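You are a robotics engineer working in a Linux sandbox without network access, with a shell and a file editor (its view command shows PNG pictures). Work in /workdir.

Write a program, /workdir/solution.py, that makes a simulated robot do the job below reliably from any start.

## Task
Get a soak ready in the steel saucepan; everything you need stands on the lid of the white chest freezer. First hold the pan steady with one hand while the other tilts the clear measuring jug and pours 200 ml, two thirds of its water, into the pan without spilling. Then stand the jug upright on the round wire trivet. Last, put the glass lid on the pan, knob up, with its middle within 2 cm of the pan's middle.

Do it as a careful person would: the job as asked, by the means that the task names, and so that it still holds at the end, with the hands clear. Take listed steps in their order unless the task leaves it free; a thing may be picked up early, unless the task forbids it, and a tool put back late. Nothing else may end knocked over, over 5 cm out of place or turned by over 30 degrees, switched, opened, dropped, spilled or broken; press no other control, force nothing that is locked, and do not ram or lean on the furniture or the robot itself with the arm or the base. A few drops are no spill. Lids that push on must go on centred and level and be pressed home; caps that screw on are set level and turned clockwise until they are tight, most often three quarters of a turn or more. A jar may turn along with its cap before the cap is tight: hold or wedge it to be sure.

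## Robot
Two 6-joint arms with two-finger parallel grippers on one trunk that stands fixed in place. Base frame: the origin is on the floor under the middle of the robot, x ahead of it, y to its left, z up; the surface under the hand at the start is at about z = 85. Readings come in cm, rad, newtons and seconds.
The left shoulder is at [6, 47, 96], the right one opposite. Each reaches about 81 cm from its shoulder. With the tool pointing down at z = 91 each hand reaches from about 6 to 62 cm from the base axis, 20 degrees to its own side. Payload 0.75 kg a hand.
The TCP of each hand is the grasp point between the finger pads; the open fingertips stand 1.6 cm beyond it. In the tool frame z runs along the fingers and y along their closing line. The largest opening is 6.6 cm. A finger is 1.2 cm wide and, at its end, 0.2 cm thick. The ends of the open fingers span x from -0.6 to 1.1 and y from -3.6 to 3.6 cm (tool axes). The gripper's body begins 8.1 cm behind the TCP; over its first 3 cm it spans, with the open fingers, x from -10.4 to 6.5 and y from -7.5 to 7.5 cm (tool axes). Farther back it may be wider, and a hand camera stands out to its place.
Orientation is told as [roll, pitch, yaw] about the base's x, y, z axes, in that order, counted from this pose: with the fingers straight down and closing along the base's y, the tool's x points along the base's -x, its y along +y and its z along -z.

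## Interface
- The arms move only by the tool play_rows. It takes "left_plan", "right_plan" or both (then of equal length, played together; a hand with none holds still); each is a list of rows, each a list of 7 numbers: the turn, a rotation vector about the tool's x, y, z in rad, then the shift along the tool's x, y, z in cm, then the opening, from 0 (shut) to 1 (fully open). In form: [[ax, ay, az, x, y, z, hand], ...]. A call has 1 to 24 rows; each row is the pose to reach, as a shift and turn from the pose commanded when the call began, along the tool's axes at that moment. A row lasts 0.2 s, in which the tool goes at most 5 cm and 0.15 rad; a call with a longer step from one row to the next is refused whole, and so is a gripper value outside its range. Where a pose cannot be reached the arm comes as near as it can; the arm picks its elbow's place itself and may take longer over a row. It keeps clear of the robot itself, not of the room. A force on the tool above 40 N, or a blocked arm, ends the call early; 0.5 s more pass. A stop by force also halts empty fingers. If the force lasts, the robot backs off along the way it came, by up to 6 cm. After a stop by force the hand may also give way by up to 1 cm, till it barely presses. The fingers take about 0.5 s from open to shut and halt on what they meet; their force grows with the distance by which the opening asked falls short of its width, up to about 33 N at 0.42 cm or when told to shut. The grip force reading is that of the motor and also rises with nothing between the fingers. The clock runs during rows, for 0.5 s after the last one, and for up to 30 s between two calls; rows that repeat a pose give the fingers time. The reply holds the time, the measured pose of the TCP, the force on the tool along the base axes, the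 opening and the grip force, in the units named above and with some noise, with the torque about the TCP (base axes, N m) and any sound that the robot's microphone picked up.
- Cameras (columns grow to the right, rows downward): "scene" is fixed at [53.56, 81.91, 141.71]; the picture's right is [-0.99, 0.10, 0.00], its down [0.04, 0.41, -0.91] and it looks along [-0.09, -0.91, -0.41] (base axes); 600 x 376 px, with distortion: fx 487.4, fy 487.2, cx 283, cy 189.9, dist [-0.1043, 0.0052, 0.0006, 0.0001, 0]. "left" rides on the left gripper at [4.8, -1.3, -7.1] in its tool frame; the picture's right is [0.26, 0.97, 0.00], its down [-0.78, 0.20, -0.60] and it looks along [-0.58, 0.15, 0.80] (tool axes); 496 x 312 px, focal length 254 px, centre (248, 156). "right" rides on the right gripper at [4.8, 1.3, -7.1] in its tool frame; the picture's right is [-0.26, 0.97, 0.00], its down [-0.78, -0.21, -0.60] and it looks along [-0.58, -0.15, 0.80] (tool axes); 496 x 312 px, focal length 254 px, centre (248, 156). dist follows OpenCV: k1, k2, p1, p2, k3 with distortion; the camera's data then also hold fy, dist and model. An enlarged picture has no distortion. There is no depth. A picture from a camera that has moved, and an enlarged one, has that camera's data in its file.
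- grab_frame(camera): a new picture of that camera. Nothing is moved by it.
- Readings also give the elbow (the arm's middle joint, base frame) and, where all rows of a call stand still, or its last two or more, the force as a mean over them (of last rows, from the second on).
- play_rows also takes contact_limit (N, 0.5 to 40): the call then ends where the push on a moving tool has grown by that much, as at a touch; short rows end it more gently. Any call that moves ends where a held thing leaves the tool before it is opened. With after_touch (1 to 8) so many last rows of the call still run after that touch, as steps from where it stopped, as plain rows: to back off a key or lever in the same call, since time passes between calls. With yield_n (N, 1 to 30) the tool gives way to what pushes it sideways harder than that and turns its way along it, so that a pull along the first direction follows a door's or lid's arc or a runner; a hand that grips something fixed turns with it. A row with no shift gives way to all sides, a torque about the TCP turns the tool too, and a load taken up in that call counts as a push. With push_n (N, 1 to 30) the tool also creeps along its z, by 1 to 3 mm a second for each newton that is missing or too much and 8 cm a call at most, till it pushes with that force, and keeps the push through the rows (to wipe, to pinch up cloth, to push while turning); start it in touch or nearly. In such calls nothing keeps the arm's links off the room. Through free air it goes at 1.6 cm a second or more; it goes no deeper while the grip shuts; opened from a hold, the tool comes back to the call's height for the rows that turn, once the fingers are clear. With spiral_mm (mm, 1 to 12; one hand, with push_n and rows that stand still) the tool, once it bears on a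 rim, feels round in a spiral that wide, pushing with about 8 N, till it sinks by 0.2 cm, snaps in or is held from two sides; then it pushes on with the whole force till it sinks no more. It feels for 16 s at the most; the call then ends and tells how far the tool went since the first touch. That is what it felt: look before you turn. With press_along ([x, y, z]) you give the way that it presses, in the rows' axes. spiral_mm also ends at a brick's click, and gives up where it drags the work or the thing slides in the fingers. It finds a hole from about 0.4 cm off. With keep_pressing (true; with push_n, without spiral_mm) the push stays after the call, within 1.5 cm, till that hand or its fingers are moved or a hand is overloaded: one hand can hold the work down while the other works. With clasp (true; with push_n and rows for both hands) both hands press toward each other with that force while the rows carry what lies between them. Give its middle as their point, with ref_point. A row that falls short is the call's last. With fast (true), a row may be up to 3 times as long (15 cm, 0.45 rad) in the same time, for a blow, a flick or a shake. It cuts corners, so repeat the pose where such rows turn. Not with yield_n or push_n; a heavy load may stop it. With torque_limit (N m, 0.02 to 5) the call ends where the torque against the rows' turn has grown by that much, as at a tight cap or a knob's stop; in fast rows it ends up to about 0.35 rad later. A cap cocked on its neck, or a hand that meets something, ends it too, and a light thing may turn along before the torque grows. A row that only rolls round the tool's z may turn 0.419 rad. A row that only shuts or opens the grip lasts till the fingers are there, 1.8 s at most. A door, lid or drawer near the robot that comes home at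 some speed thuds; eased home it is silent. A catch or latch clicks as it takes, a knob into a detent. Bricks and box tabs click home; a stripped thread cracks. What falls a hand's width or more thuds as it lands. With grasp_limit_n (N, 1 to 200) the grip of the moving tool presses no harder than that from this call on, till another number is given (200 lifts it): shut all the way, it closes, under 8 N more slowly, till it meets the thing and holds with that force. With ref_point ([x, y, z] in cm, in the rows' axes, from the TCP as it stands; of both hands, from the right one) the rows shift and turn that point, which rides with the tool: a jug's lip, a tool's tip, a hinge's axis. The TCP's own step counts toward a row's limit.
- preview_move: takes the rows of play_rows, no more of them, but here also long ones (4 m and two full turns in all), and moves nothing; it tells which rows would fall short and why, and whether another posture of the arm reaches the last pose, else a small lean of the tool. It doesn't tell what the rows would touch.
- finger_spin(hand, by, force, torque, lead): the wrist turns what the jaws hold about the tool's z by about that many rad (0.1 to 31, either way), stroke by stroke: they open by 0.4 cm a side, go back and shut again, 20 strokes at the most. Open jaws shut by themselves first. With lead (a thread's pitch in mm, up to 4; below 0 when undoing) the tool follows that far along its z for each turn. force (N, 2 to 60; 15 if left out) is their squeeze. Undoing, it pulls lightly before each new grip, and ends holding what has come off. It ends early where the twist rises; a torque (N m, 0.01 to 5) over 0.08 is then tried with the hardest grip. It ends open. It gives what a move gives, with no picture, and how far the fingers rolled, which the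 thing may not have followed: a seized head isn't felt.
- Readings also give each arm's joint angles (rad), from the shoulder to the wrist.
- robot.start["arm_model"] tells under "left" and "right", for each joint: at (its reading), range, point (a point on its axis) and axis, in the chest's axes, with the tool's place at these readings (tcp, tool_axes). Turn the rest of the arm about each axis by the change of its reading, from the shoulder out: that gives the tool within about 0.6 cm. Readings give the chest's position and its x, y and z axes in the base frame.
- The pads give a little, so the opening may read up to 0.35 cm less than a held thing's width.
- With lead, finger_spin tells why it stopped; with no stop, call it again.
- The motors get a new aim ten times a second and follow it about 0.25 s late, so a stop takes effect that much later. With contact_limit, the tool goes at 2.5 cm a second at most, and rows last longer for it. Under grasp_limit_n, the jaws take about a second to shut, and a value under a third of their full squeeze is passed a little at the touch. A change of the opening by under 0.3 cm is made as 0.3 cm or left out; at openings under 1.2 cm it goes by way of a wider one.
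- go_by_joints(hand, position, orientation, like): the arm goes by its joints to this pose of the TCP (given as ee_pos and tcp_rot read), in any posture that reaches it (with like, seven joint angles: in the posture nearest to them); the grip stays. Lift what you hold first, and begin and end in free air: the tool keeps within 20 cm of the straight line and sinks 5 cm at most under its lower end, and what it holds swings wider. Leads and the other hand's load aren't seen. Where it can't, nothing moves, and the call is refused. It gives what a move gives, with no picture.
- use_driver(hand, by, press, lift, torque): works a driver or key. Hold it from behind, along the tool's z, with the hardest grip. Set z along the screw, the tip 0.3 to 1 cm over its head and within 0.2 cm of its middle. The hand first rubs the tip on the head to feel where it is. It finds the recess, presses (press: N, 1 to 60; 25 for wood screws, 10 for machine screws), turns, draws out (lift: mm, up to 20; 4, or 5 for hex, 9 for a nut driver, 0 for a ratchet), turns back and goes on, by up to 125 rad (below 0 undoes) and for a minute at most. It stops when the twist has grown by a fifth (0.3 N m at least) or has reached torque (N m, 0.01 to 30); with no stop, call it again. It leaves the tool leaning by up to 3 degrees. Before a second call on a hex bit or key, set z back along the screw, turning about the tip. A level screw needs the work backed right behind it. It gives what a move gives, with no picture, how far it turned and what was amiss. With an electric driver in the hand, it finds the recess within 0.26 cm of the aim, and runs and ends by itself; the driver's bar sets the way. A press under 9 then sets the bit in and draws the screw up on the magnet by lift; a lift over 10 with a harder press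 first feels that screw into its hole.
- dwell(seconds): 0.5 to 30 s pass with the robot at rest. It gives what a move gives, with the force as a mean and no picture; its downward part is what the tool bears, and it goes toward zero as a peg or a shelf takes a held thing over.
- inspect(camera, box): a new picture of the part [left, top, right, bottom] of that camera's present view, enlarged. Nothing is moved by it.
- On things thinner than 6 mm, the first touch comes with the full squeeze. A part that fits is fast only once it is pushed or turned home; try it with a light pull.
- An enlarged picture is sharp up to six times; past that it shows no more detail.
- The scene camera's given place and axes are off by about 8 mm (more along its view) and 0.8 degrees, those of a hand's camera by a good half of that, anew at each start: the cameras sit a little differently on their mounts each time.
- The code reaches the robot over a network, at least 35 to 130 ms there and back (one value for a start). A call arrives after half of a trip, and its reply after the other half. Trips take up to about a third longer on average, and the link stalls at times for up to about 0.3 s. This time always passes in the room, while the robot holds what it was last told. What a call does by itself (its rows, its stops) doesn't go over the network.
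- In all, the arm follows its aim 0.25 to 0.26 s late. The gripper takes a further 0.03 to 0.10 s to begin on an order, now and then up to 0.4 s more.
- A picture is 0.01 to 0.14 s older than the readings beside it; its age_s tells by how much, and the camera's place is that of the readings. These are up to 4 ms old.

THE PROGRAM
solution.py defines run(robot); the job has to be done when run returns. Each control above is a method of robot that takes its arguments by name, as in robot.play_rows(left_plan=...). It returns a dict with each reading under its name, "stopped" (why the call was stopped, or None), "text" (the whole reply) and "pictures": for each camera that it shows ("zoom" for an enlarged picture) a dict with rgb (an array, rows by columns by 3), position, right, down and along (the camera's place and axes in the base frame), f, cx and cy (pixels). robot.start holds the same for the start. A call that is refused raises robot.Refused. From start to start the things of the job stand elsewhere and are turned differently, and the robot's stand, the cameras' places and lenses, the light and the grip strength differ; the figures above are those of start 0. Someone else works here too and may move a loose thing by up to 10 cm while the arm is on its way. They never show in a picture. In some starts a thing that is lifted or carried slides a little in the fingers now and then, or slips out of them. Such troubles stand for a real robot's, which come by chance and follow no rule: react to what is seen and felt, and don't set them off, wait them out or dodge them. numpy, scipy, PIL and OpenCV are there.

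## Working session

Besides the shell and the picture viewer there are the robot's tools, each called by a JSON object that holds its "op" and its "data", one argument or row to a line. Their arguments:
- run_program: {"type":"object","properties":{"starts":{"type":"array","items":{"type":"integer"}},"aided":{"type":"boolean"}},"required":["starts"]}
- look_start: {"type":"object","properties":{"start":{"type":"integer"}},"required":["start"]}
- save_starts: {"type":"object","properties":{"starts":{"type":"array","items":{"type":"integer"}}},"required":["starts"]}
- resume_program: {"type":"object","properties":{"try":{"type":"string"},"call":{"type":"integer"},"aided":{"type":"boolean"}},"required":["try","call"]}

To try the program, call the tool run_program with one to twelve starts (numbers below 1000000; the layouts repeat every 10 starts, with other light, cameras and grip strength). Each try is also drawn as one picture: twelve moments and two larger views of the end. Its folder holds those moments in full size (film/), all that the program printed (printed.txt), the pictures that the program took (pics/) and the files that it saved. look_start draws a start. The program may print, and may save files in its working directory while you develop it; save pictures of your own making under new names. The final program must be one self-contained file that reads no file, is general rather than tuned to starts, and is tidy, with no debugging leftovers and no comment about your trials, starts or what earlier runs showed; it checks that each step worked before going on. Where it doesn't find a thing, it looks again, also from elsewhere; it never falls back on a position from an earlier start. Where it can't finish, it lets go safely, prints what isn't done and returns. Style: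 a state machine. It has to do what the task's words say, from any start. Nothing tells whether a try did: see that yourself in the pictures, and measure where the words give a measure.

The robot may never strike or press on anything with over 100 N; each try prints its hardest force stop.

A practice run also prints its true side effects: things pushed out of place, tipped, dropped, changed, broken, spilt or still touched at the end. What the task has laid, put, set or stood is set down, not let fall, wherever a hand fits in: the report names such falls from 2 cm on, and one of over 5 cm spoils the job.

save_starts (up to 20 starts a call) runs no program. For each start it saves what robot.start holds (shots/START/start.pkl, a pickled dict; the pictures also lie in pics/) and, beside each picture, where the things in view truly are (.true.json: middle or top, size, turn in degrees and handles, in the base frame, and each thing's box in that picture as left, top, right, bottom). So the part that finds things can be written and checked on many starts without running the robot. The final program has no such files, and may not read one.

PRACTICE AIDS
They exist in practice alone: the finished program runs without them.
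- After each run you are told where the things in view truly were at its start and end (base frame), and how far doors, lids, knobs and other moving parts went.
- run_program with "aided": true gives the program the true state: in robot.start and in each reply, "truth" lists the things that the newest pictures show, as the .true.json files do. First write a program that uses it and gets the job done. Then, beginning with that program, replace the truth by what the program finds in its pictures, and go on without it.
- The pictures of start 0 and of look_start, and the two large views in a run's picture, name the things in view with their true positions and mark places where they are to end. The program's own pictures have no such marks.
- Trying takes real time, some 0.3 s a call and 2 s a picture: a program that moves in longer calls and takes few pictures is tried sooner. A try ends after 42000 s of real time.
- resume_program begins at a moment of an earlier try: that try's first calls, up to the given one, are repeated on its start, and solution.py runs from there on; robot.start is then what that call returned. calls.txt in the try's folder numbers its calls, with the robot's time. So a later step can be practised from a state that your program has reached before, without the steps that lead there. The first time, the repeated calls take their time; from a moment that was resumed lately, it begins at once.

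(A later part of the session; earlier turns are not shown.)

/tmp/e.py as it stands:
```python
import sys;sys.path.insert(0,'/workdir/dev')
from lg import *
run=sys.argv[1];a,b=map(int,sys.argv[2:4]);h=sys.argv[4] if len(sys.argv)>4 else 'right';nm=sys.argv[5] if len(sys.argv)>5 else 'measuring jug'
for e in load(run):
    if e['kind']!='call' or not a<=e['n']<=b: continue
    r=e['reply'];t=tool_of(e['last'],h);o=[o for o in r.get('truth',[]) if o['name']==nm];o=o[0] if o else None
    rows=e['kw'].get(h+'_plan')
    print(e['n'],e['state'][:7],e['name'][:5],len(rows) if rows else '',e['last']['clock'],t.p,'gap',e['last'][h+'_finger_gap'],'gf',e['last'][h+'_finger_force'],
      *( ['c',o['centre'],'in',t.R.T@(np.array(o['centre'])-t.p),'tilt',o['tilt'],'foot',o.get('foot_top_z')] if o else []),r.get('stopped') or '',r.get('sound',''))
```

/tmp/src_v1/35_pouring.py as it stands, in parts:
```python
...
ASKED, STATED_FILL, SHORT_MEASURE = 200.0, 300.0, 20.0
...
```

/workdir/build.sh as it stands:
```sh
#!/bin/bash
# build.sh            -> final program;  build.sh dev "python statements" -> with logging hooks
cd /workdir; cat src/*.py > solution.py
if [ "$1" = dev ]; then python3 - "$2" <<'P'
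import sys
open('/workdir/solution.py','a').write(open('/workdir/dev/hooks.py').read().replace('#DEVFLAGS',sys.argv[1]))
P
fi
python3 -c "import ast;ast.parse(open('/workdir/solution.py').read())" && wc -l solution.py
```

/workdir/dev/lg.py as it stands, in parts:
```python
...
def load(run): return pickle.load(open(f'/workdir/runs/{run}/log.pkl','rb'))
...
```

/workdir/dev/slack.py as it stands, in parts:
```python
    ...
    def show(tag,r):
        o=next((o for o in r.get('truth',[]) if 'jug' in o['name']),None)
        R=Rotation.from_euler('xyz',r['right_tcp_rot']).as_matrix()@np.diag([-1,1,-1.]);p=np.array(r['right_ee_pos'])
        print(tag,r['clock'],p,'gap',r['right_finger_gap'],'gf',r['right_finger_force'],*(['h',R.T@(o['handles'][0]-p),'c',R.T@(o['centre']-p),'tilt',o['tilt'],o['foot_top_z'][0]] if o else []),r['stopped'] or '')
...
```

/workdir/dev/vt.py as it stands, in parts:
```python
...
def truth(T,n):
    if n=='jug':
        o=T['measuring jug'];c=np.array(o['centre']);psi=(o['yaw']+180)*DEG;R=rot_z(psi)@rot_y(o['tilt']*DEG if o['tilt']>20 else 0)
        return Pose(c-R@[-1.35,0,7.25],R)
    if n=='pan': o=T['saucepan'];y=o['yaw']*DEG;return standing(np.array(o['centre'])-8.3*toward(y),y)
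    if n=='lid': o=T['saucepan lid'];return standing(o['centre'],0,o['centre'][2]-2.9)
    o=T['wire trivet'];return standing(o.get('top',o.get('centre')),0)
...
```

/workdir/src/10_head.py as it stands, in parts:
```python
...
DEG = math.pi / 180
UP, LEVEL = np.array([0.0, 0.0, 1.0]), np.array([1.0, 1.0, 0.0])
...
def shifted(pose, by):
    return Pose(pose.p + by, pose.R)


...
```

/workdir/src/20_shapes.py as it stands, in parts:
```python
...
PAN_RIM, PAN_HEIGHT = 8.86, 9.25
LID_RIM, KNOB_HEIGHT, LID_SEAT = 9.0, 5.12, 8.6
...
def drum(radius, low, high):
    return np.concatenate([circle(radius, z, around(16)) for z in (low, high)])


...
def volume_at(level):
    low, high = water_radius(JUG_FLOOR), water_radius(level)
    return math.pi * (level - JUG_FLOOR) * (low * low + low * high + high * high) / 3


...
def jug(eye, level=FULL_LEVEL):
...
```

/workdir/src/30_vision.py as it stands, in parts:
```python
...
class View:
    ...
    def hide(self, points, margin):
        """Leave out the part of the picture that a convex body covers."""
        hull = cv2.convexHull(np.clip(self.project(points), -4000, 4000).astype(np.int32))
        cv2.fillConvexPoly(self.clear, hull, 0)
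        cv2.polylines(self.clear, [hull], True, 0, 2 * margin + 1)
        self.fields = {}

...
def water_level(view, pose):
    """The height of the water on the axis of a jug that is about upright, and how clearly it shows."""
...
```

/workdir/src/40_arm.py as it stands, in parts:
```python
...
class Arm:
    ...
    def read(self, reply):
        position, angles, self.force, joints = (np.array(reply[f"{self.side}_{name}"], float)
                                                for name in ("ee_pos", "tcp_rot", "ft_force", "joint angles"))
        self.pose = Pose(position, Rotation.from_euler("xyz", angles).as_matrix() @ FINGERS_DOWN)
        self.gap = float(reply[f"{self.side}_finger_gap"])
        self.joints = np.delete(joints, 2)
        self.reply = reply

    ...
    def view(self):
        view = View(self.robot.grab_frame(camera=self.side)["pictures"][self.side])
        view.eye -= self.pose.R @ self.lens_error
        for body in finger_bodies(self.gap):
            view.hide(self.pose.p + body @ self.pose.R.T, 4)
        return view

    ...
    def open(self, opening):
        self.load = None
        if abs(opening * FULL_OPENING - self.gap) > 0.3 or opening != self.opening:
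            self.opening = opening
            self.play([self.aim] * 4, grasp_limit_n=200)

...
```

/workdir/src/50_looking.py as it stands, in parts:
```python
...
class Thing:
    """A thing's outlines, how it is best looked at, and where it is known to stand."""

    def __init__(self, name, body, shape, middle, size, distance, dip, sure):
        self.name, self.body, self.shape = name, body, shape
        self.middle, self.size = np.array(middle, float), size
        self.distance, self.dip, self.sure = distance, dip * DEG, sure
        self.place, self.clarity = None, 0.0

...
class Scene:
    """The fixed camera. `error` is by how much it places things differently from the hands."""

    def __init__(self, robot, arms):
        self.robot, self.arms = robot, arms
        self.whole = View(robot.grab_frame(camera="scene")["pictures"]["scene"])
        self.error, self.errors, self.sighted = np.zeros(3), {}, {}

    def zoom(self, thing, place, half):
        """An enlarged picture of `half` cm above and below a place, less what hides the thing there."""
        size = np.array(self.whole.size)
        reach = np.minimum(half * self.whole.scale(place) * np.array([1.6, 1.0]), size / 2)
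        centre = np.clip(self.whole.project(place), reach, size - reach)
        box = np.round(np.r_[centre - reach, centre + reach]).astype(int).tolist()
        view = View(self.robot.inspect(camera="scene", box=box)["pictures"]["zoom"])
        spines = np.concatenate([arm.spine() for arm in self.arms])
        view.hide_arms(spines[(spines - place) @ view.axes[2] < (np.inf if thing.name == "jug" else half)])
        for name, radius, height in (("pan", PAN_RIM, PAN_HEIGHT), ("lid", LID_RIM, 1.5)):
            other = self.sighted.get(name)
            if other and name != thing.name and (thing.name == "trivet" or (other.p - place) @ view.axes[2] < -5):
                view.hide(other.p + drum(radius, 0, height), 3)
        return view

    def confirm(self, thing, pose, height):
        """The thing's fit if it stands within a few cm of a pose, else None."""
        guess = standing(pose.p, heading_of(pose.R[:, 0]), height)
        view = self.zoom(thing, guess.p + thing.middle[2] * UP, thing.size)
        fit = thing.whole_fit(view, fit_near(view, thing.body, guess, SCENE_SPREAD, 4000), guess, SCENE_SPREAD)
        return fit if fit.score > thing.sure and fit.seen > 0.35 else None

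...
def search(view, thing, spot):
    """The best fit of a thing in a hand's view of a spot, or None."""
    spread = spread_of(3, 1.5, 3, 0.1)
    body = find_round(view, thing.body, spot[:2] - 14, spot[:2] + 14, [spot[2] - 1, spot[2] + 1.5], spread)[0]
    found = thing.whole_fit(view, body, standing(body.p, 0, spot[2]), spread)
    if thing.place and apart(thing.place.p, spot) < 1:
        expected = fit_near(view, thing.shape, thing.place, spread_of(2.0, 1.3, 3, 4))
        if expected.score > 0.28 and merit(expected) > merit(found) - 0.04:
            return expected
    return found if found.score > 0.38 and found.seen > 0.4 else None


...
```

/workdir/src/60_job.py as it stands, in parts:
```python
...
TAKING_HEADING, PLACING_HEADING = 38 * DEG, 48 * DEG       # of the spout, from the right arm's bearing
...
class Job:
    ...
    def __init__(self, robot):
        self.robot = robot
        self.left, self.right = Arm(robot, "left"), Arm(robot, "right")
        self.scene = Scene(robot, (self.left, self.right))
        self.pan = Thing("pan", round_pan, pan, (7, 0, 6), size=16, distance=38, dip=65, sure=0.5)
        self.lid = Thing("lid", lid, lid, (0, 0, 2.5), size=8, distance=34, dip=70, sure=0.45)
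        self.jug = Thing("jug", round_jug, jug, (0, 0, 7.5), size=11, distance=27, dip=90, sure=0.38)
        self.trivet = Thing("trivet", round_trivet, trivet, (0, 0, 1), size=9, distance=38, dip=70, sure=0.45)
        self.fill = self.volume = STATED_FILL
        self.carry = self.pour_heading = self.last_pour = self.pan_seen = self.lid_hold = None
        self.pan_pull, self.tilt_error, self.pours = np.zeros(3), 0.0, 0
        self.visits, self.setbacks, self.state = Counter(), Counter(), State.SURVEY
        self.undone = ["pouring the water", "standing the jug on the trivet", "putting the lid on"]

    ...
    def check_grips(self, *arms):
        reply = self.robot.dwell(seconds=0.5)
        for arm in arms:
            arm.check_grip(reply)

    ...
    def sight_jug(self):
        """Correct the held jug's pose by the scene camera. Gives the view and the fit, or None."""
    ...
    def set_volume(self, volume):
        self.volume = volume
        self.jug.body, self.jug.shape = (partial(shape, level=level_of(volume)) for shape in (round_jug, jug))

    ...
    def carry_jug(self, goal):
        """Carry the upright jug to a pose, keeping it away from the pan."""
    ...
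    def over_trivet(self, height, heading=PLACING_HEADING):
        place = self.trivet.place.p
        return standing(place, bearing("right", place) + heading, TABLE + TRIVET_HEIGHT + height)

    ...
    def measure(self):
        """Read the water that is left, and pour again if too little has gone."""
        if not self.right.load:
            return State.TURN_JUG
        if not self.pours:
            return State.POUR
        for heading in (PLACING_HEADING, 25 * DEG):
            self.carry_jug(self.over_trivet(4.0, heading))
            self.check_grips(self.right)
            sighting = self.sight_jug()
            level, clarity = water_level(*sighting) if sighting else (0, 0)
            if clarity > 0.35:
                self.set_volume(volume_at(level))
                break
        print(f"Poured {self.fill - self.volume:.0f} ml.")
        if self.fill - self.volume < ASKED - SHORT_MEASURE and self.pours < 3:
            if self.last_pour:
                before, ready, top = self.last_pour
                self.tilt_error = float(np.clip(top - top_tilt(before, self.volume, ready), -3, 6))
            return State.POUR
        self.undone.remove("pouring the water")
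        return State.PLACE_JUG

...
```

```bash
cd /workdir && python3 - <<'E'
def sub(f,a,b):
    s=open(f).read();assert s.count(a)==1,(f,a,s.count(a));open(f,'w').write(s.replace(a,b))
f='src/50_looking.py'
sub(f,'''    def __init__(self, name, body, shape, middle, size, distance, dip, sure):
''','''    def __init__(self, name, body, shape, middle, size, distance, dip, sure, bulk=None):
''')
sub(f,'''        self.distance, self.dip, self.sure = distance, dip * DEG, sure
''','''        self.distance, self.dip = distance, dip * DEG
        self.sure_in_scene, self.sure_in_hand = sure
        self.bulk = bulk
''')
sub(f,'''    def __init__(self, robot, arms):
        self.robot, self.arms = robot, arms
''','''    def __init__(self, robot, arms, blockers):
        self.robot, self.arms, self.blockers = robot, arms, blockers
''')
sub(f,'''        for name, radius, height in (("pan", PAN_RIM, PAN_HEIGHT), ("lid", LID_RIM, 1.5)):
            other = self.sighted.get(name)
            if other and name != thing.name and (thing.name == "trivet" or (other.p - place) @ view.axes[2] < -5):
                view.hide(other.p + drum(radius, 0, height), 3)
''','''        for other in self.blockers:
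            pose = self.sighted.get(other.name) or other.place
            if pose and other is not thing and (thing.name == "trivet" or (pose.p - place) @ view.axes[2] < -5):
                view.hide(pose.p + other.bulk, 3)
''')
sub(f,'fit.score > thing.sure and','fit.score > thing.sure_in_scene and')
sub(f,'found.score > 0.38 and found.seen > 0.4','found.score > thing.sure_in_hand and found.seen > 0.45')
f='src/60_job.py'
s=open(f).read();a=s.index('        self.scene = Scene(');b=s.index('        self.fill = self.volume')
s=s[:a]+'''        self.pan = Thing("pan", round_pan, pan, (7, 0, 6), size=16, distance=38, dip=65, sure=(0.5, 0.52),
                         bulk=drum(PAN_RIM, 0, PAN_HEIGHT))
        self.lid = Thing("lid", lid, lid, (0, 0, 2.5), size=8, distance=34, dip=70, sure=(0.4, 0.5),
                         bulk=drum(LID_RIM, 0, 1.5))
        self.jug = Thing("jug", round_jug, jug, (0, 0, 7.5), size=11, distance=27, dip=90, sure=(0.38, 0.38))
        self.trivet = Thing("trivet", round_trivet, trivet, (0, 0, 1), size=9, distance=38, dip=70, sure=(0.43, 0.5))
        self.scene = Scene(robot, (self.left, self.right), (self.pan, self.lid))
'''+s[b:]
a=s.index('        for heading in (PLACING_HEADING, 25');b=s.index('        if self.fill - self.volume < ASKED - SHORT')
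s=s[:a]+'''        for pose in (self.over_trivet(4.0), self.over_trivet(4.0, 25 * DEG), shifted(self.jug.place, 5 * UP)):
            self.carry_jug(pose)
            self.check_grips(self.right)
            sighting = self.sight_jug()
            level, clarity = water_level(*sighting) if sighting else (0, 0)
            if clarity > 0.35:
                self.set_volume(volume_at(level))
                print(f"Poured {self.fill - self.volume:.0f} ml, by the water left in the jug.")
                break
        else:
            print(f"Poured {self.fill - self.volume:.0f} ml, going by the tilt; the water level does not show.")
'''+s[b:]
open(f,'w').write(s)
E
python3 dev/mock.py | grep -v "Poured\|lid is\|Done"; ./build.sh dev ""
```

```text
0 t 114 vol 99 jug [ 0.  -0.   1.5] lid [0.  0.  8.6] worst [57.36  0.26  0.33] {}
1 t 114 vol 99 jug [ 0.  -0.   1.5] lid [ 0.  -0.   8.6] worst [57.45  0.3   0.5 ] {}
2 t 114 vol 99 jug [ 0.  -0.   1.5] lid [0.  0.  8.6] worst [57.28  0.3   0.52] {}
3 t 155 vol 99 jug [-0.  -0.   1.5] lid [-0.   0.   8.6] worst [56.73  0.3   0.52] {'TURN_JUG': 3}
4 t 114 vol 99 jug [0.  0.  1.5] lid [0.  0.  8.6] worst [56.5  0.3  0.5] {}
5 t 188 vol 99 jug [-0.  -0.   1.5] lid [ 0.  -0.   8.6] worst [56.86  0.3   0.5 ] {'TURN_JUG': 4}
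6 t 114 vol 99 jug [ 0.  -0.   1.5] lid [0.  0.  8.6] worst [57.46  0.26  0.39] {}
7 t 134 vol 99 jug [-0.  -0.   1.5] lid [ 0.  -0.   8.6] worst [56.55  0.3   0.45] {'TURN_JUG': 2}
8 t 156 vol 99 jug [-0.  -0.   1.5] lid [ 0.  -0.   8.6] worst [56.5   0.3   0.42] {'TURN_JUG': 3}
9 t 134 vol 99 jug [-0.  -0.   1.5] lid [ 0.  -0.   8.6] worst [56.5   0.3   0.51] {'TURN_JUG': 2}
1531 solution.py
```

{"op": "run_program", "data": {
  "starts": [120],
  "aided": true
}}

```text
start 120: the program ran to its end; ended at 368 s after 406 calls; force stops 0; side effects: saucepan was pushed out of place; saucepan lid was let fall 4 cm into its place; picture: runs/018_start120/film.png
truly, at the start (base frame, cm): saucepan middle [38.7, 12.3, 89.9], turned -180.0 degrees; measuring jug middle [39.6, -18.0, 92.2], turned -107.0 degrees; wire trivet top [63.0, -10.0, 86.5], turned 145.0 degrees; saucepan lid middle [72.1, 14.0, 87.9], turned -13.0 degrees; chest freezer lid middle [53.8, 10.0, 82.2], turned to -0.0 degrees (shut 0.0, open 80.0)
truly, at the end (base frame, cm): saucepan middle [44.4, 20.6, 89.9], turned 171.0 degrees; measuring jug middle [63.1, -11.7, 93.7], turned -99.0 degrees; wire trivet top [63.0, -10.0, 86.5], turned 145.0 degrees; saucepan lid middle [52.3, 17.3, 97.0], turned -53.0 degrees; chest freezer lid middle [53.8, 10.0, 82.2], turned to -0.0 degrees (shut 0.0, open 80.0); wire trivet middle [63.0, -10.0, 85.7], turned -180.0 degrees
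truly, parts that move: chest freezer lid turns from 0 (shut) to 80 (open) degrees: -0 at the start, -0 to -0 on the way, -0 at the end
HOLD_PAN: the pan is no longer where it was
Poured 183 ml, by the water left in the jug.
PLACE_LID: the left arm was stopped: stopped in row 2 (left hand): the held thing left the tool; the commanded pose is now the measured one
Recovering: the left hand does not hold the lid
TAKE_LID: the left arm refused a move: it found no way there; nothing moved
TAKE_LID: the left arm refused a move: it found no way there; nothing moved
TAKE_LID: the left arm refused a move: it found no way there; nothing moved
TAKE_LID: the left arm refused a move: it found no way there; nothing moved
TAKE_LID: the left arm refused a move: it found no way there; nothing moved
TAKE_LID: the left arm refused a move: it found no way there; nothing moved
TAKE_LID: the left arm refused a move: it found no way there; nothing moved
TAKE_LID: the left arm refused a move: it found no way there; nothing moved
TAKE_LID: the left arm refused a move: it found no way there; nothing moved
Not done: putting the lid on.
survey@3/0.0 turn_jug@13/1.4 hold_pan@16/6.2 hold_pan@31/22.8 take_jug@45/42.9 pour@62/62.6 measure@72/78.8 place_jug@75/82.2 check_jug@89/95.6 leave_pan@97/104.1 take_lid@107/118.5 place_lid@124/135.8 place_lid@134/153.9 take_lid@134/153.9 take_lid@163/178.1 take_lid@192/201.6 take_lid@221/225.1 take_lid@250/248.7 take_lid@280/273.4 take_lid@309/297.0 take_lid@338/320.4 take_lid@367/343.5 give_up@396/366.8 368.4
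```

```bash
cd /workdir && ls runs | tail -4 && python3 dev/lg.py 018_start120 95 166 | cut -c1-170
```

```text
016_start117
016_start118
016_start119
018_start120
95 CHECK_JUG play r 1 102.6 [ 52.53 -17.66 108.73] gap 6.59 F [-14.9  -9.9 -10.5] q [ 0.56  0.41  0.96  0.01  1.35 -0.02] 
96 CHECK_JUG go_b r  104.1 [ 22.47 -21.4  115.27] gap 6.59 F [ 8.8 10.7  7.1] q [ 1.   -0.13  1.4   0.    1.88  1.  ] 
97 CHECK_JUG inspect scene 
     fit_near round_trivet 0.77 1.00 [-0.51 -0.08 -0.31] [   0.4    0.1 -177.1] cpu 0.1
     fit_turned trivet 0.64 1.00 [-0.37  0.13 -0.4 ] [  -0.4    0.1 -178.2] cpu 0.0
98 LEAVE_PAN play l 17 108.3 [31.46 18.62 93.02] gap 2.14 F [-9.4 11.2  1. ] q [ 1.07  0.05  2.04 -0.57  0.93  1.4 ] 
99 LEAVE_PAN play l 1 109.1 [32.06 18.47 93.08] gap 2.14 F [-9.1 11.9 -1.7] q [ 1.06  0.07  2.02 -0.57  0.93  1.38] 
100 LEAVE_PAN play l 4 111.5 [32.08 18.47 93.08] gap 6.59 F [0.7 1.3 0.1] q [ 1.06  0.07  2.02 -0.57  0.93  1.38] 
101 LEAVE_PAN play l 6 113.3 [29.16 18.02 98.23] gap 6.59 F [ 1.8  0.5 -8.5] q [ 1.15 -0.03  1.95 -0.53  1.13  1.35] 
102 LEAVE_PAN play l 3 114.5 [ 29.19  17.57 108.4 ] gap 6.59 F [-0.8 -0.6 -8.3] q [ 1.15 -0.07  1.66 -0.48  1.43  1.18] 
103 LEAVE_PAN go_b l  115.9 [ 22.29  21.6  114.77] gap 6.59 F [-0.5 -1.6 -9.1] q [ 1.   -0.13  1.42 -0.01  1.88  1.  ] 
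104 LEAVE_PAN inspect scene 
     fit_near round_pan 0.77 1.00 [-0.46  0.65 -0.97] [-0.5 -0.3  2.8] cpu 0.2
     fit_turned pan 0.79 0.99 [-0.44  0.72 -1.  ] [-0.4 -0.3  1.3] cpu 0.1
105 LEAVE_PAN go_b r  117.8 [ 34.39  -2.32 109.18] gap 6.59 F [ -8.  -12.2  -4.3] q [ 1.    0.27  1.19  0.02  1.19 -0.03] 
106 LEAVE_PAN play r 1 118.5 [ 34.54  -2.1  109.07] gap 6.59 F [3.1 4.1 7.8] q [ 1.    0.27  1.2   0.02  1.17 -0.04] 
107 LEAVE_PAN grab_frame right 
     find_round round_pan 0.65 1.00 [0.27 1.75 1.63] [ -3.7  -3.4 179.1] cpu 0.1
     fit_turned pan 0.68 0.96 [0.45 1.8  1.52] [ 1.9 -3.1 -1.3] cpu 0.1
     fit_near pan 0.69 0.96 [0.33 1.77 1.62] [ 2.2 -2.9 -0.8] cpu 0.2
108 TAKE_LID inspect scene 
     fit_near lid 0.55 1.00 [-0.42  0.63 -0.8 ] [-0.8 -0.3 -7. ] cpu 0.2
109 TAKE_LID go_b l  120.7 [ 55.43  24.39 109.14] gap 6.59 F [-18.2   8.3 -10.3] q [ 0.43  0.4   0.97  0.01  1.37 -0.02] 
110 TAKE_LID play l 2 121.7 [ 55.89  24.28 104.09] gap 6.59 F [12.9 -5.6  7.2] q [ 0.42  0.39  1.14  0.01  1.21 -0.02] 
111 TAKE_LID grab_frame left 
     find_round lid 0.57 0.91 [-0.95  0.61 -1.51] [ 0.3  4.4 -1.7] cpu 0.1
     fit_near lid 0.57 0.91 [-0.99  0.63 -1.47] [ 0.2  4.4 -7. ] cpu 0.2
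112 TAKE_LID play l 2 123.3 [ 55.69  24.35 109.18] gap 6.59 F [-19.3   8.7 -11.4] q [ 0.42  0.4   0.96  0.01  1.36 -0.02] 
113 TAKE_LID go_b l  124.5 [ 62.62  19.56 108.91] gap 6.59 F [-18.5   9.5  -6.2] q [0.45 0.49 0.95 0.   0.94 0.  ] 
114 TAKE_LID play l 4 125.9 [64.36 18.63 99.18] gap 6.59 F [ 4.2 -0.4  6.7] q [ 0.45  0.57  1.15 -0.    0.65  0.  ] 
115 TAKE_LID play l 1 126.7 [64.43 18.49 99.12] gap 6.59 F [ 6.7 -2.   6.2] q [ 0.45  0.58  1.15 -0.    0.64  0.  ] 
116 TAKE_LID grab_frame left 
     fit_near lid 0.66 0.54 [-0.18  0.67 -1.12] [ 0.8  3.3 -7. ] cpu 0.2
     fit_near lid 0.65 0.53 [-0.13  0.7  -1.12] [ 1.   2.4 -7. ] cpu 0.2
117 TAKE_LID play l 4 128.4 [68.2  16.33 92.98] gap 6.59 F [-25.8  12.3  -3. ] q [ 0.46  0.84  0.85  0.02  0.72 -0.01] 
118 TAKE_LID play l 1 129.2 [68.66 16.13 93.57] gap 6.59 F [-27.3  13.2  -2.7] q [ 0.45  0.87  0.78  0.02  0.77 -0.01] 
119 TAKE_LID grab_frame left 
     fit_near lid 0.69 0.69 [ 0.02  0.6  -0.75] [ 1.3  3.  -7. ] cpu 0.2
     fit_near lid 0.68 0.69 [ 0.01  0.6  -0.75] [ 1.3  3.  -7.1] cpu 0.2
120 TAKE_LID inspect scene 
     fit_near lid 0.59 0.87 [-0.38  0.75 -0.83] [-0.8 -0.2 -7. ] cpu 0.2
121 TAKE_LID play l 6 131.7 [72.48 14.36 91.38] gap 6.59 F [-22.6  10.2  10.4] q [0.46 0.96 0.79 0.   0.41 0.01] 
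122 TAKE_LID play l 2 132.6 [72.7  14.33 91.35] gap 6.59 F [-8.6  2.9 18.4] q [ 0.46  0.97  0.79 -0.01  0.39  0.02] 
123 TAKE_LID play l 2 133.6 [72.72 14.23 91.32] gap 6.59 F [-26.9  10.7  19.6] q [0.46 0.98 0.78 0.01 0.41 0.  ] 
124 TAKE_LID play l 7 135.8 [72.67 14.1  91.24] gap 3.99 F [-21.6  10.   18.7] q [ 0.46  0.98  0.77 -0.01  0.41  0.  ] 
125 PLACE_LID play l 13 139.1 [68.07 16.9  96.07] gap 3.99 F [ 27.4 -14.3  -4.9] q [ 0.45  0.73  1.01 -0.01  0.56 -0.01] 
126 PLACE_LID play l 8 141.2 [ 68.74  16.38 104.1 ] gap 3.99 F [  0.7   0.2 -12.1] q [ 0.46  0.68  0.9  -0.01  0.6  -0.  ] 
127 PLACE_LID play l 9 143.7 [ 51.86  17.51 106.52] gap 3.99 F [17.3 -9.  -2.3] q [ 0.36  0.2   1.61  1.    0.76 -1.29] 
128 PLACE_LID play l 2 145.5 [ 51.65  18.03 104.99] gap 0.0 F [-5.4  0.2 -2.4] q [ 0.36  0.2   1.65  0.99  0.73 -1.33] stopped in row 2 (left hand): the held thing left t
129 PLACE_LID dwel r  146.5 [ 34.56  -2.11 108.66] gap 6.59 F [-3.7 -5.2 -4.7] q [ 1.    0.27  1.21  0.02  1.17 -0.04] 
130 PLACE_LID play r 4 148.1 [ 34.56  -2.1  108.63] gap 4.0 F [4.1 6.  4.8] q [ 1.    0.27  1.21  0.02  1.17 -0.04] 
131 PLACE_LID dwel r  149.2 [ 34.56  -2.11 108.62] gap 4.0 F [2.4 6.6 4. ] q [ 1.    0.27  1.21  0.02  1.16 -0.04] 
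132 PLACE_LID play l 4 151.4 [ 51.64  17.99 105.07] gap 6.57 F [ 3.1 -1.6  2.3] q [ 0.36  0.2   1.65  1.    0.73 -1.33] 
133 PLACE_LID play l 6 153.1 [ 49.32  22.94 108.11] gap 6.57 F [14.7 -4.5  0.9] q [ 0.25  0.06  1.73  0.98  0.86 -1.33] 
134 PLACE_LID play l 1 153.9 [ 49.09  23.07 108.67] gap 6.57 F [-0.8 -1.7 -9.1] q [ 0.25  0.05  1.71  0.95  0.88 -1.3 ] 
135 TAKE_LID inspect scene 
     fit_near lid 0.09 0.99 [21.13 -0.26 -5.34] [-0.2  0.4 -7. ] cpu 0.1
136 TAKE_LID inspect scene 
     find_round lid 0.42 1.00 [ 4.68 23.22 -8.52] [-0.9 -0.4  3.7] cpu 0.2
137 TAKE_LID inspect scene 
     fit_near lid 0.30 0.52 [ 4.16 22.45 -8.34] [-1.6 -0.1  3.7] cpu 0.2
138 TAKE_LID inspect scene 
     fit_near lid 0.30 0.53 [ 4.2  22.57 -8.37] [-1.5 -0.1  2.7] cpu 0.1
139 TAKE_LID inspect scene 
     fit_near lid 0.30 0.52 [ 4.23 22.71 -8.43] [-1.6 -0.1  3.2] cpu 0.1
140 TAKE_LID go_b l  157.1 [ 55.85  24.1  109.2 ] gap 6.57 F [-19.9   9.9 -12.6] q [ 0.43  0.41  0.94  0.01  1.37 -0.03] 
141 TAKE_LID play l 2 158.1 [ 56.54  23.8  105.17] gap 6.57 F [ 2.8 -1.4  7.3] q [ 0.43  0.41  1.08  0.01  1.23 -0.03] 
142 TAKE_LID grab_frame left 
     find_round lid 0.52 0.38 [ 5.01 -4.34 -8.21] [  1.4   5.9 -29.9] cpu 0.1
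     fit_near lid 0.19 0.94 [ 21.51  -3.43 -11.73] [-1.1 11.5 -7. ] cpu 0.2
143 TAKE_LID play l 2 159.4 [ 55.99  24.   108.62] gap 6.57 F [-15.3   6.9 -11. ] q [ 0.43  0.42  0.95  0.01  1.36 -0.03] 
144 TAKE_LID go_b l  160.7 [ 49.4   30.98 108.37] gap 6.57 F [16.5 -6.5  6.6] q [ 0.35  0.14  1.34  0.01  1.35 -0.03] 
145 TAKE_LID play l 1 161.4 [ 49.3   31.07 107.72] gap 6.57 F [17.5 -7.4  7.6] q [ 0.35  0.14  1.36  0.01  1.33 -0.03] 
146 TAKE_LID grab_frame left 
     find_round lid 0.33 0.56 [ 5.43  2.81 -7.25] [ -2.3  -2.8 -19.1] cpu 0.1
147 TAKE_LID go_b l  162.9 [ 50.21  14.59 109.21] gap 6.57 F [-18.6  13.1 -12.3] q [ 0.63  0.41  0.95  0.01  1.36 -0.03] 
148 TAKE_LID play l 1 163.7 [ 50.45  14.35 107.1 ] gap 6.57 F [ 8.4 -4.7  7.2] q [ 0.63  0.41  1.02  0.01  1.3  -0.03] 
149 TAKE_LID grab_frame left 
     find_round lid 0.44 0.68 [ 5.12 -2.51 -7.03] [ 3.7  1.7 28.1] cpu 0.1
150 TAKE_LID go_b l  165.7 [ 28.94  33.84 109.6 ] gap 6.57 F [ 8.7 -6.   6.2] q [ 0.51 -0.53  1.98  0.02  1.35 -0.07] 
151 TAKE_LID play l 1 166.4 [ 28.76  33.99 108.97] gap 6.57 F [ 9.8 -4.3  7.7] q [ 0.5  -0.53  2.    0.02  1.35 -0.07] 
152 TAKE_LID grab_frame left 
     find_round lid 0.38 1.00 [ 5.52 -3.64 -7.99] [ 0.6 -1.8 -3.3] cpu 0.1
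153 TAKE_LID go_b l  168.0 [ 32.41  16.23 109.33] gap 6.57 F [-8.1  9.6 -5.9] q [ 0.85 -0.06  1.56  0.01  1.31 -0.04] 
154 TAKE_LID play l 1 168.8 [ 32.64  15.93 109.2 ] gap 6.57 F [ 3.1 -2.   8.2] q [ 0.85 -0.05  1.56  0.01  1.29 -0.04] 
155 TAKE_LID grab_frame left 
     find_round lid 0.25 1.00 [  3.56 -21.21  -6.02] [-1.6 -0.4 10.6] cpu 0.1
156 TAKE_LID go_b l  170.5 [ 47.93   0.15 108.85] gap 6.57 F [-15.5  15.1  -7.2] q [ 0.84  0.49  0.95  0.02  0.95 -0.03] 
157 TAKE_LID play l 4 171.9 [ 49.58  -1.61 100.1 ] gap 6.57 F [ 2.4 -3.9  6.4] q [ 0.83  0.59  1.09  0.03  0.69 -0.04] 
158 TAKE_LID grab_frame left 
     find_round lid 0.22 0.78 [  7.72 -23.53  -7.08] [-0.5  1.8 19.3] cpu 0.1
159 TAKE_LID play l 3 173.3 [ 48.57  -0.35 106.36] gap 6.57 F [-2.1  0.6 -7.7] q [ 0.83  0.54  0.94  0.03  0.94 -0.04] 
160 TAKE_LID dwel r  174.4 [ 34.54  -2.1  108.61] gap 4.0 F [-0.5 -1.2 -0.7] q [ 1.    0.27  1.21  0.02  1.16 -0.04] 
161 TAKE_LID dwel r  175.5 [ 34.54  -2.1  108.61] gap 4.0 F [-1.  -0.6 -0.1] q [ 1.    0.27  1.21  0.02  1.16 -0.04] 
162 TAKE_LID play l 6 177.3 [ 45.57   3.11 111.83] gap 6.57 F [ 17.  -19.7   4.4] q [ 0.83  0.36  1.05  0.02  1.   -0.04] 
163 TAKE_LID play l 1 178.1 [ 45.55   3.15 111.85] gap 6.57 F [ 16.6 -18.3   5.5] q [ 0.83  0.36  1.05  0.02  1.   -0.04] 
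164 TAKE_LID inspect scene 
     fit_near lid 0.09 0.95 [15.63 -1.83 -9.94] [-0.   0.7 -7. ] cpu 0.1
165 TAKE_LID inspect scene 
     find_round lid 0.32 0.80 [ 6.28 23.17 -9.06] [0.1 0.4 2. ] cpu 0.3
166 TAKE_LID inspect scene 
     fit_near lid 0.30 0.23 [ 4.81 23.24 -8.81] [-0.3  0.2  2. ] cpu 0.2
```

View /workdir/runs/018_start120/film.png

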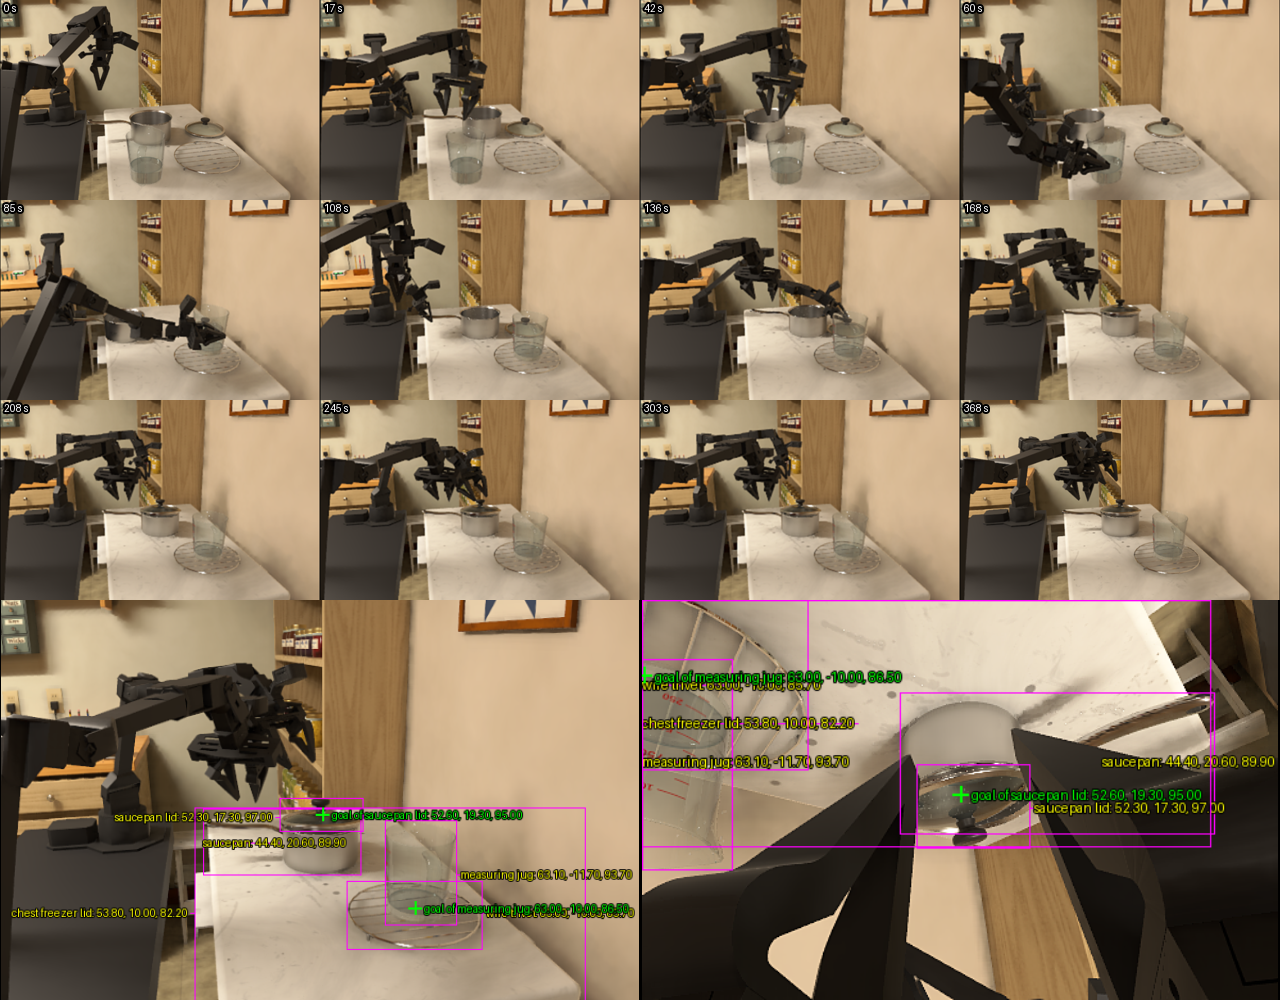

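```bash
cd /workdir && python3 /tmp/e.py 018_start120 16 46 left saucepan | cut -c1-150; python3 - <<'E'
import sys;sys.path.insert(0,'/workdir/dev')
from lg import *
last=None
for e in load('018_start120'):
    if e['kind']=='call':
        o=e['truth']['saucepan'];k=(tuple(o['centre']),o['yaw'])
        if k!=last: print(e['n'],e['state'],k,truth(e['truth'],'pan').p[:2])
        last=k
E
```

```text
16 TURN_JU grab_  6.2 [ 22.32  21.66 115.21] gap 6.59 gf 0.0 c [38.7, 12.3, 89.9] in [-16.78  -9.96  24.81] tilt 0 foot [85.0, 94.7]  
17 HOLD_PA inspe  6.2 [ 22.32  21.66 115.21] gap 6.59 gf 0.0 c [38.7, 12.3, 89.9] in [-16.78  -9.96  24.81] tilt 0 foot [85.0, 94.7]  
18 HOLD_PA go_by  9.0 [ 25.74  28.39 111.04] gap 6.59 gf 0.0 c [38.7, 12.3, 89.9] in [-10.5   -1.78  27.58] tilt 0 foot [85.0, 94.7]  
19 HOLD_PA grab_  9.0 [ 25.74  28.39 111.04] gap 6.59 gf 0.0 c [38.7, 12.3, 89.9] in [-10.5   -1.78  27.58] tilt 0 foot [85.0, 94.7]  
20 HOLD_PA go_by  11.4 [ 19.04  12.32 109.43] gap 6.59 gf 0.1 c [38.7, 12.3, 89.9] in [-7.57 -0.35 26.66] tilt 0 foot [85.0, 94.7]  
21 HOLD_PA play_ 2 12.3 [ 19.04  12.33 104.65] gap 6.59 gf 0.2 c [38.7, 12.3, 89.9] in [-9.89 -0.33 22.5 ] tilt 0 foot [85.0, 94.7]  
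22 HOLD_PA play_ 1 13.1 [ 19.05  12.19 104.47] gap 6.59 gf 0.1 c [38.7, 12.3, 89.9] in [-9.77 -0.13 22.43] tilt 0 foot [85.0, 94.7]  
23 HOLD_PA grab_  13.1 [ 19.05  12.19 104.47] gap 6.59 gf 0.1 c [38.7, 12.3, 89.9] in [-9.77 -0.13 22.43] tilt 0 foot [85.0, 94.7]  
24 HOLD_PA play_ 4 15.1 [23.25 13.35 98.2 ] gap 6.59 gf 0.0 c [42.7, 15.5, 89.9] in [-12.78   1.56  16.91] tilt 0 foot [85.0, 94.7]  
25 HOLD_PA play_ 1 15.8 [23.71 13.57 97.96] gap 6.59 gf 0.1 c [44.5, 16.9, 89.9] in [-14.07   2.76  17.4 ] tilt 0 foot [85.0, 94.7]  
26 HOLD_PA grab_  15.8 [23.71 13.57 97.96] gap 6.59 gf 0.1 c [44.5, 16.9, 89.9] in [-14.07   2.76  17.4 ] tilt 0 foot [85.0, 94.7]  
27 HOLD_PA dwell  17.4 [23.73 13.59 97.92] gap 6.59 gf 0.1 c [44.5, 16.9, 89.9] in [-14.05   2.75  17.37] tilt 0 foot [85.0, 94.7]  
28 HOLD_PA play_  18.9 [23.73 13.6  97.89] gap 6.59 gf 0.0 c [44.5, 16.9, 89.9] in [-14.06   2.73  17.35] tilt 0 foot [85.0, 94.7]  
29 HOLD_PA dwell  20.0 [23.73 13.61 97.87] gap 6.59 gf 0.0 c [44.5, 16.9, 89.9] in [-14.11   2.7   17.3 ] tilt 0 foot [85.0, 94.7]  
30 HOLD_PA play_ 6 21.8 [ 20.57  13.34 102.5 ] gap 6.59 gf 0.0 c [44.5, 16.9, 89.9] in [-14.6    2.25  22.93] tilt 0 foot [85.0, 94.7]  
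31 HOLD_PA play_ 2 22.8 [ 20.44  13.04 108.4 ] gap 6.59 gf 0.1 c [44.5, 16.9, 89.9] in [-11.82   2.1   28.14] tilt 0 foot [85.0, 94.7]  
32 HOLD_PA inspe  22.8 [ 20.44  13.04 108.4 ] gap 6.59 gf 0.1 c [44.5, 16.9, 89.9] in [-11.82   2.1   28.14] tilt 0 foot [85.0, 94.7]  
33 HOLD_PA go_by  25.0 [ 29.3   30.92 110.96] gap 6.59 gf 0.2 c [44.5, 16.9, 89.9] in [-10.42  -2.13  27.53] tilt 0 foot [85.0, 94.7]  
34 HOLD_PA grab_  25.0 [ 29.3   30.92 110.96] gap 6.59 gf 0.2 c [44.5, 16.9, 89.9] in [-10.42  -2.13  27.53] tilt 0 foot [85.0, 94.7]  
35 HOLD_PA go_by  27.2 [ 24.76  17.14 109.46] gap 6.59 gf 0.1 c [44.5, 16.9, 89.9] in [-7.65 -0.46 26.71] tilt 0 foot [85.0, 94.7]  
36 HOLD_PA play_ 2 28.2 [ 24.73  17.11 104.74] gap 6.59 gf 0.0 c [44.5, 16.9, 89.9] in [-9.87 -0.38 22.66] tilt 0 foot [85.0, 94.7]  
37 HOLD_PA play_ 1 29.1 [ 24.83  16.96 104.57] gap 6.59 gf 0.0 c [44.5, 16.9, 89.9] in [-9.62 -0.17 22.57] tilt 0 foot [85.0, 94.7]  
38 HOLD_PA grab_  29.1 [ 24.83  16.96 104.57] gap 6.59 gf 0.0 c [44.5, 16.9, 89.9] in [-9.62 -0.17 22.57] tilt 0 foot [85.0, 94.7]  
39 HOLD_PA play_ 5 31.2 [29.03 17.91 97.67] gap 6.59 gf 0.1 c [44.5, 16.9, 89.9] in [-9.64 -1.42 14.34] tilt 0 foot [85.0, 94.7]  
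40 HOLD_PA grab_  31.2 [29.03 17.91 97.67] gap 6.59 gf 0.1 c [44.5, 16.9, 89.9] in [-9.64 -1.42 14.34] tilt 0 foot [85.0, 94.7]  
41 HOLD_PA inspe  31.2 [29.03 17.91 97.67] gap 6.59 gf 0.1 c [44.5, 16.9, 89.9] in [-9.64 -1.42 14.34] tilt 0 foot [85.0, 94.7]  
42 HOLD_PA play_ 6 33.8 [32.06 18.08 93.32] gap 6.59 gf 0.1 c [44.5, 16.9, 89.9] in [-9.23 -1.5   8.97] tilt 0 foot [85.0, 94.7]  
43 HOLD_PA play_ 7 38.1 [32.16 18.23 93.05] gap 2.13 gf 12.3 c [44.5, 17.0, 89.9] in [-9.3  -1.59  8.64] tilt 0 foot [85.0, 94.8]  
44 HOLD_PA play_ 17 42.1 [16.39 17.95 92.76] gap 2.13 gf 12.8 c [28.4, 16.7, 89.9] in [-9.11 -1.56  8.28] tilt 2 foot [84.4, 95.3]  
45 HOLD_PA play_ 1 42.9 [16.13 18.06 92.98] gap 2.13 gf 13.3 c [28.1, 16.8, 89.9] in [-9.05 -1.61  8.36] tilt 1 foot [84.8, 95.0]  
46 TAKE_JU play_  44.3 [16.13 18.08 92.99] gap 2.13 gf 13.3 c [28.1, 16.8, 89.9] in [-9.04 -1.63  8.37] tilt 1 foot [84.8, 95.0]  
1  ((38.7, 12.3, 89.9), -180.0) [47.  12.3]
24 HOLD_PAN ((42.7, 15.5, 89.9), 180.0) [51.  15.5]
25 HOLD_PAN ((44.5, 16.9, 89.9), 180.0) [52.8 16.9]
43 HOLD_PAN ((44.5, 17.0, 89.9), 179.0) [52.8  16.86]
44 HOLD_PAN ((28.4, 16.7, 89.9), 179.0) [36.7  16.56]
45 HOLD_PAN ((28.1, 16.8, 89.9), 179.0) [36.4  16.66]
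49 TAKE_JUG ((28.1, 16.8, 89.9), 178.0) [36.39 16.51]
53 TAKE_JUG ((28.0, 16.8, 89.9), 178.0) [36.29 16.51]
72 POUR ((28.0, 16.9, 89.9), 178.0) [36.29 16.61]
82 PLACE_JUG ((27.9, 16.9, 89.9), 178.0) [36.19 16.61]
98 LEAVE_PAN ((43.8, 17.3, 89.9), 178.0) [52.09 17.01]
99 LEAVE_PAN ((44.4, 17.1, 89.9), 178.0) [52.69 16.81]
121 TAKE_LID ((47.4, 18.6, 89.9), 171.0) [55.6 17.3]
122 TAKE_LID ((47.6, 19.0, 89.9), 169.0) [55.75 17.42]
123 TAKE_LID ((47.7, 19.1, 89.9), 168.0) [55.82 17.37]
124 TAKE_LID ((47.9, 19.8, 89.9), 166.0) [55.95 17.79]
125 PLACE_LID ((44.5, 20.5, 89.9), 171.0) [52.7 19.2]
128 PLACE_LID ((44.4, 20.6, 89.9), 171.0) [52.6 19.3]
```

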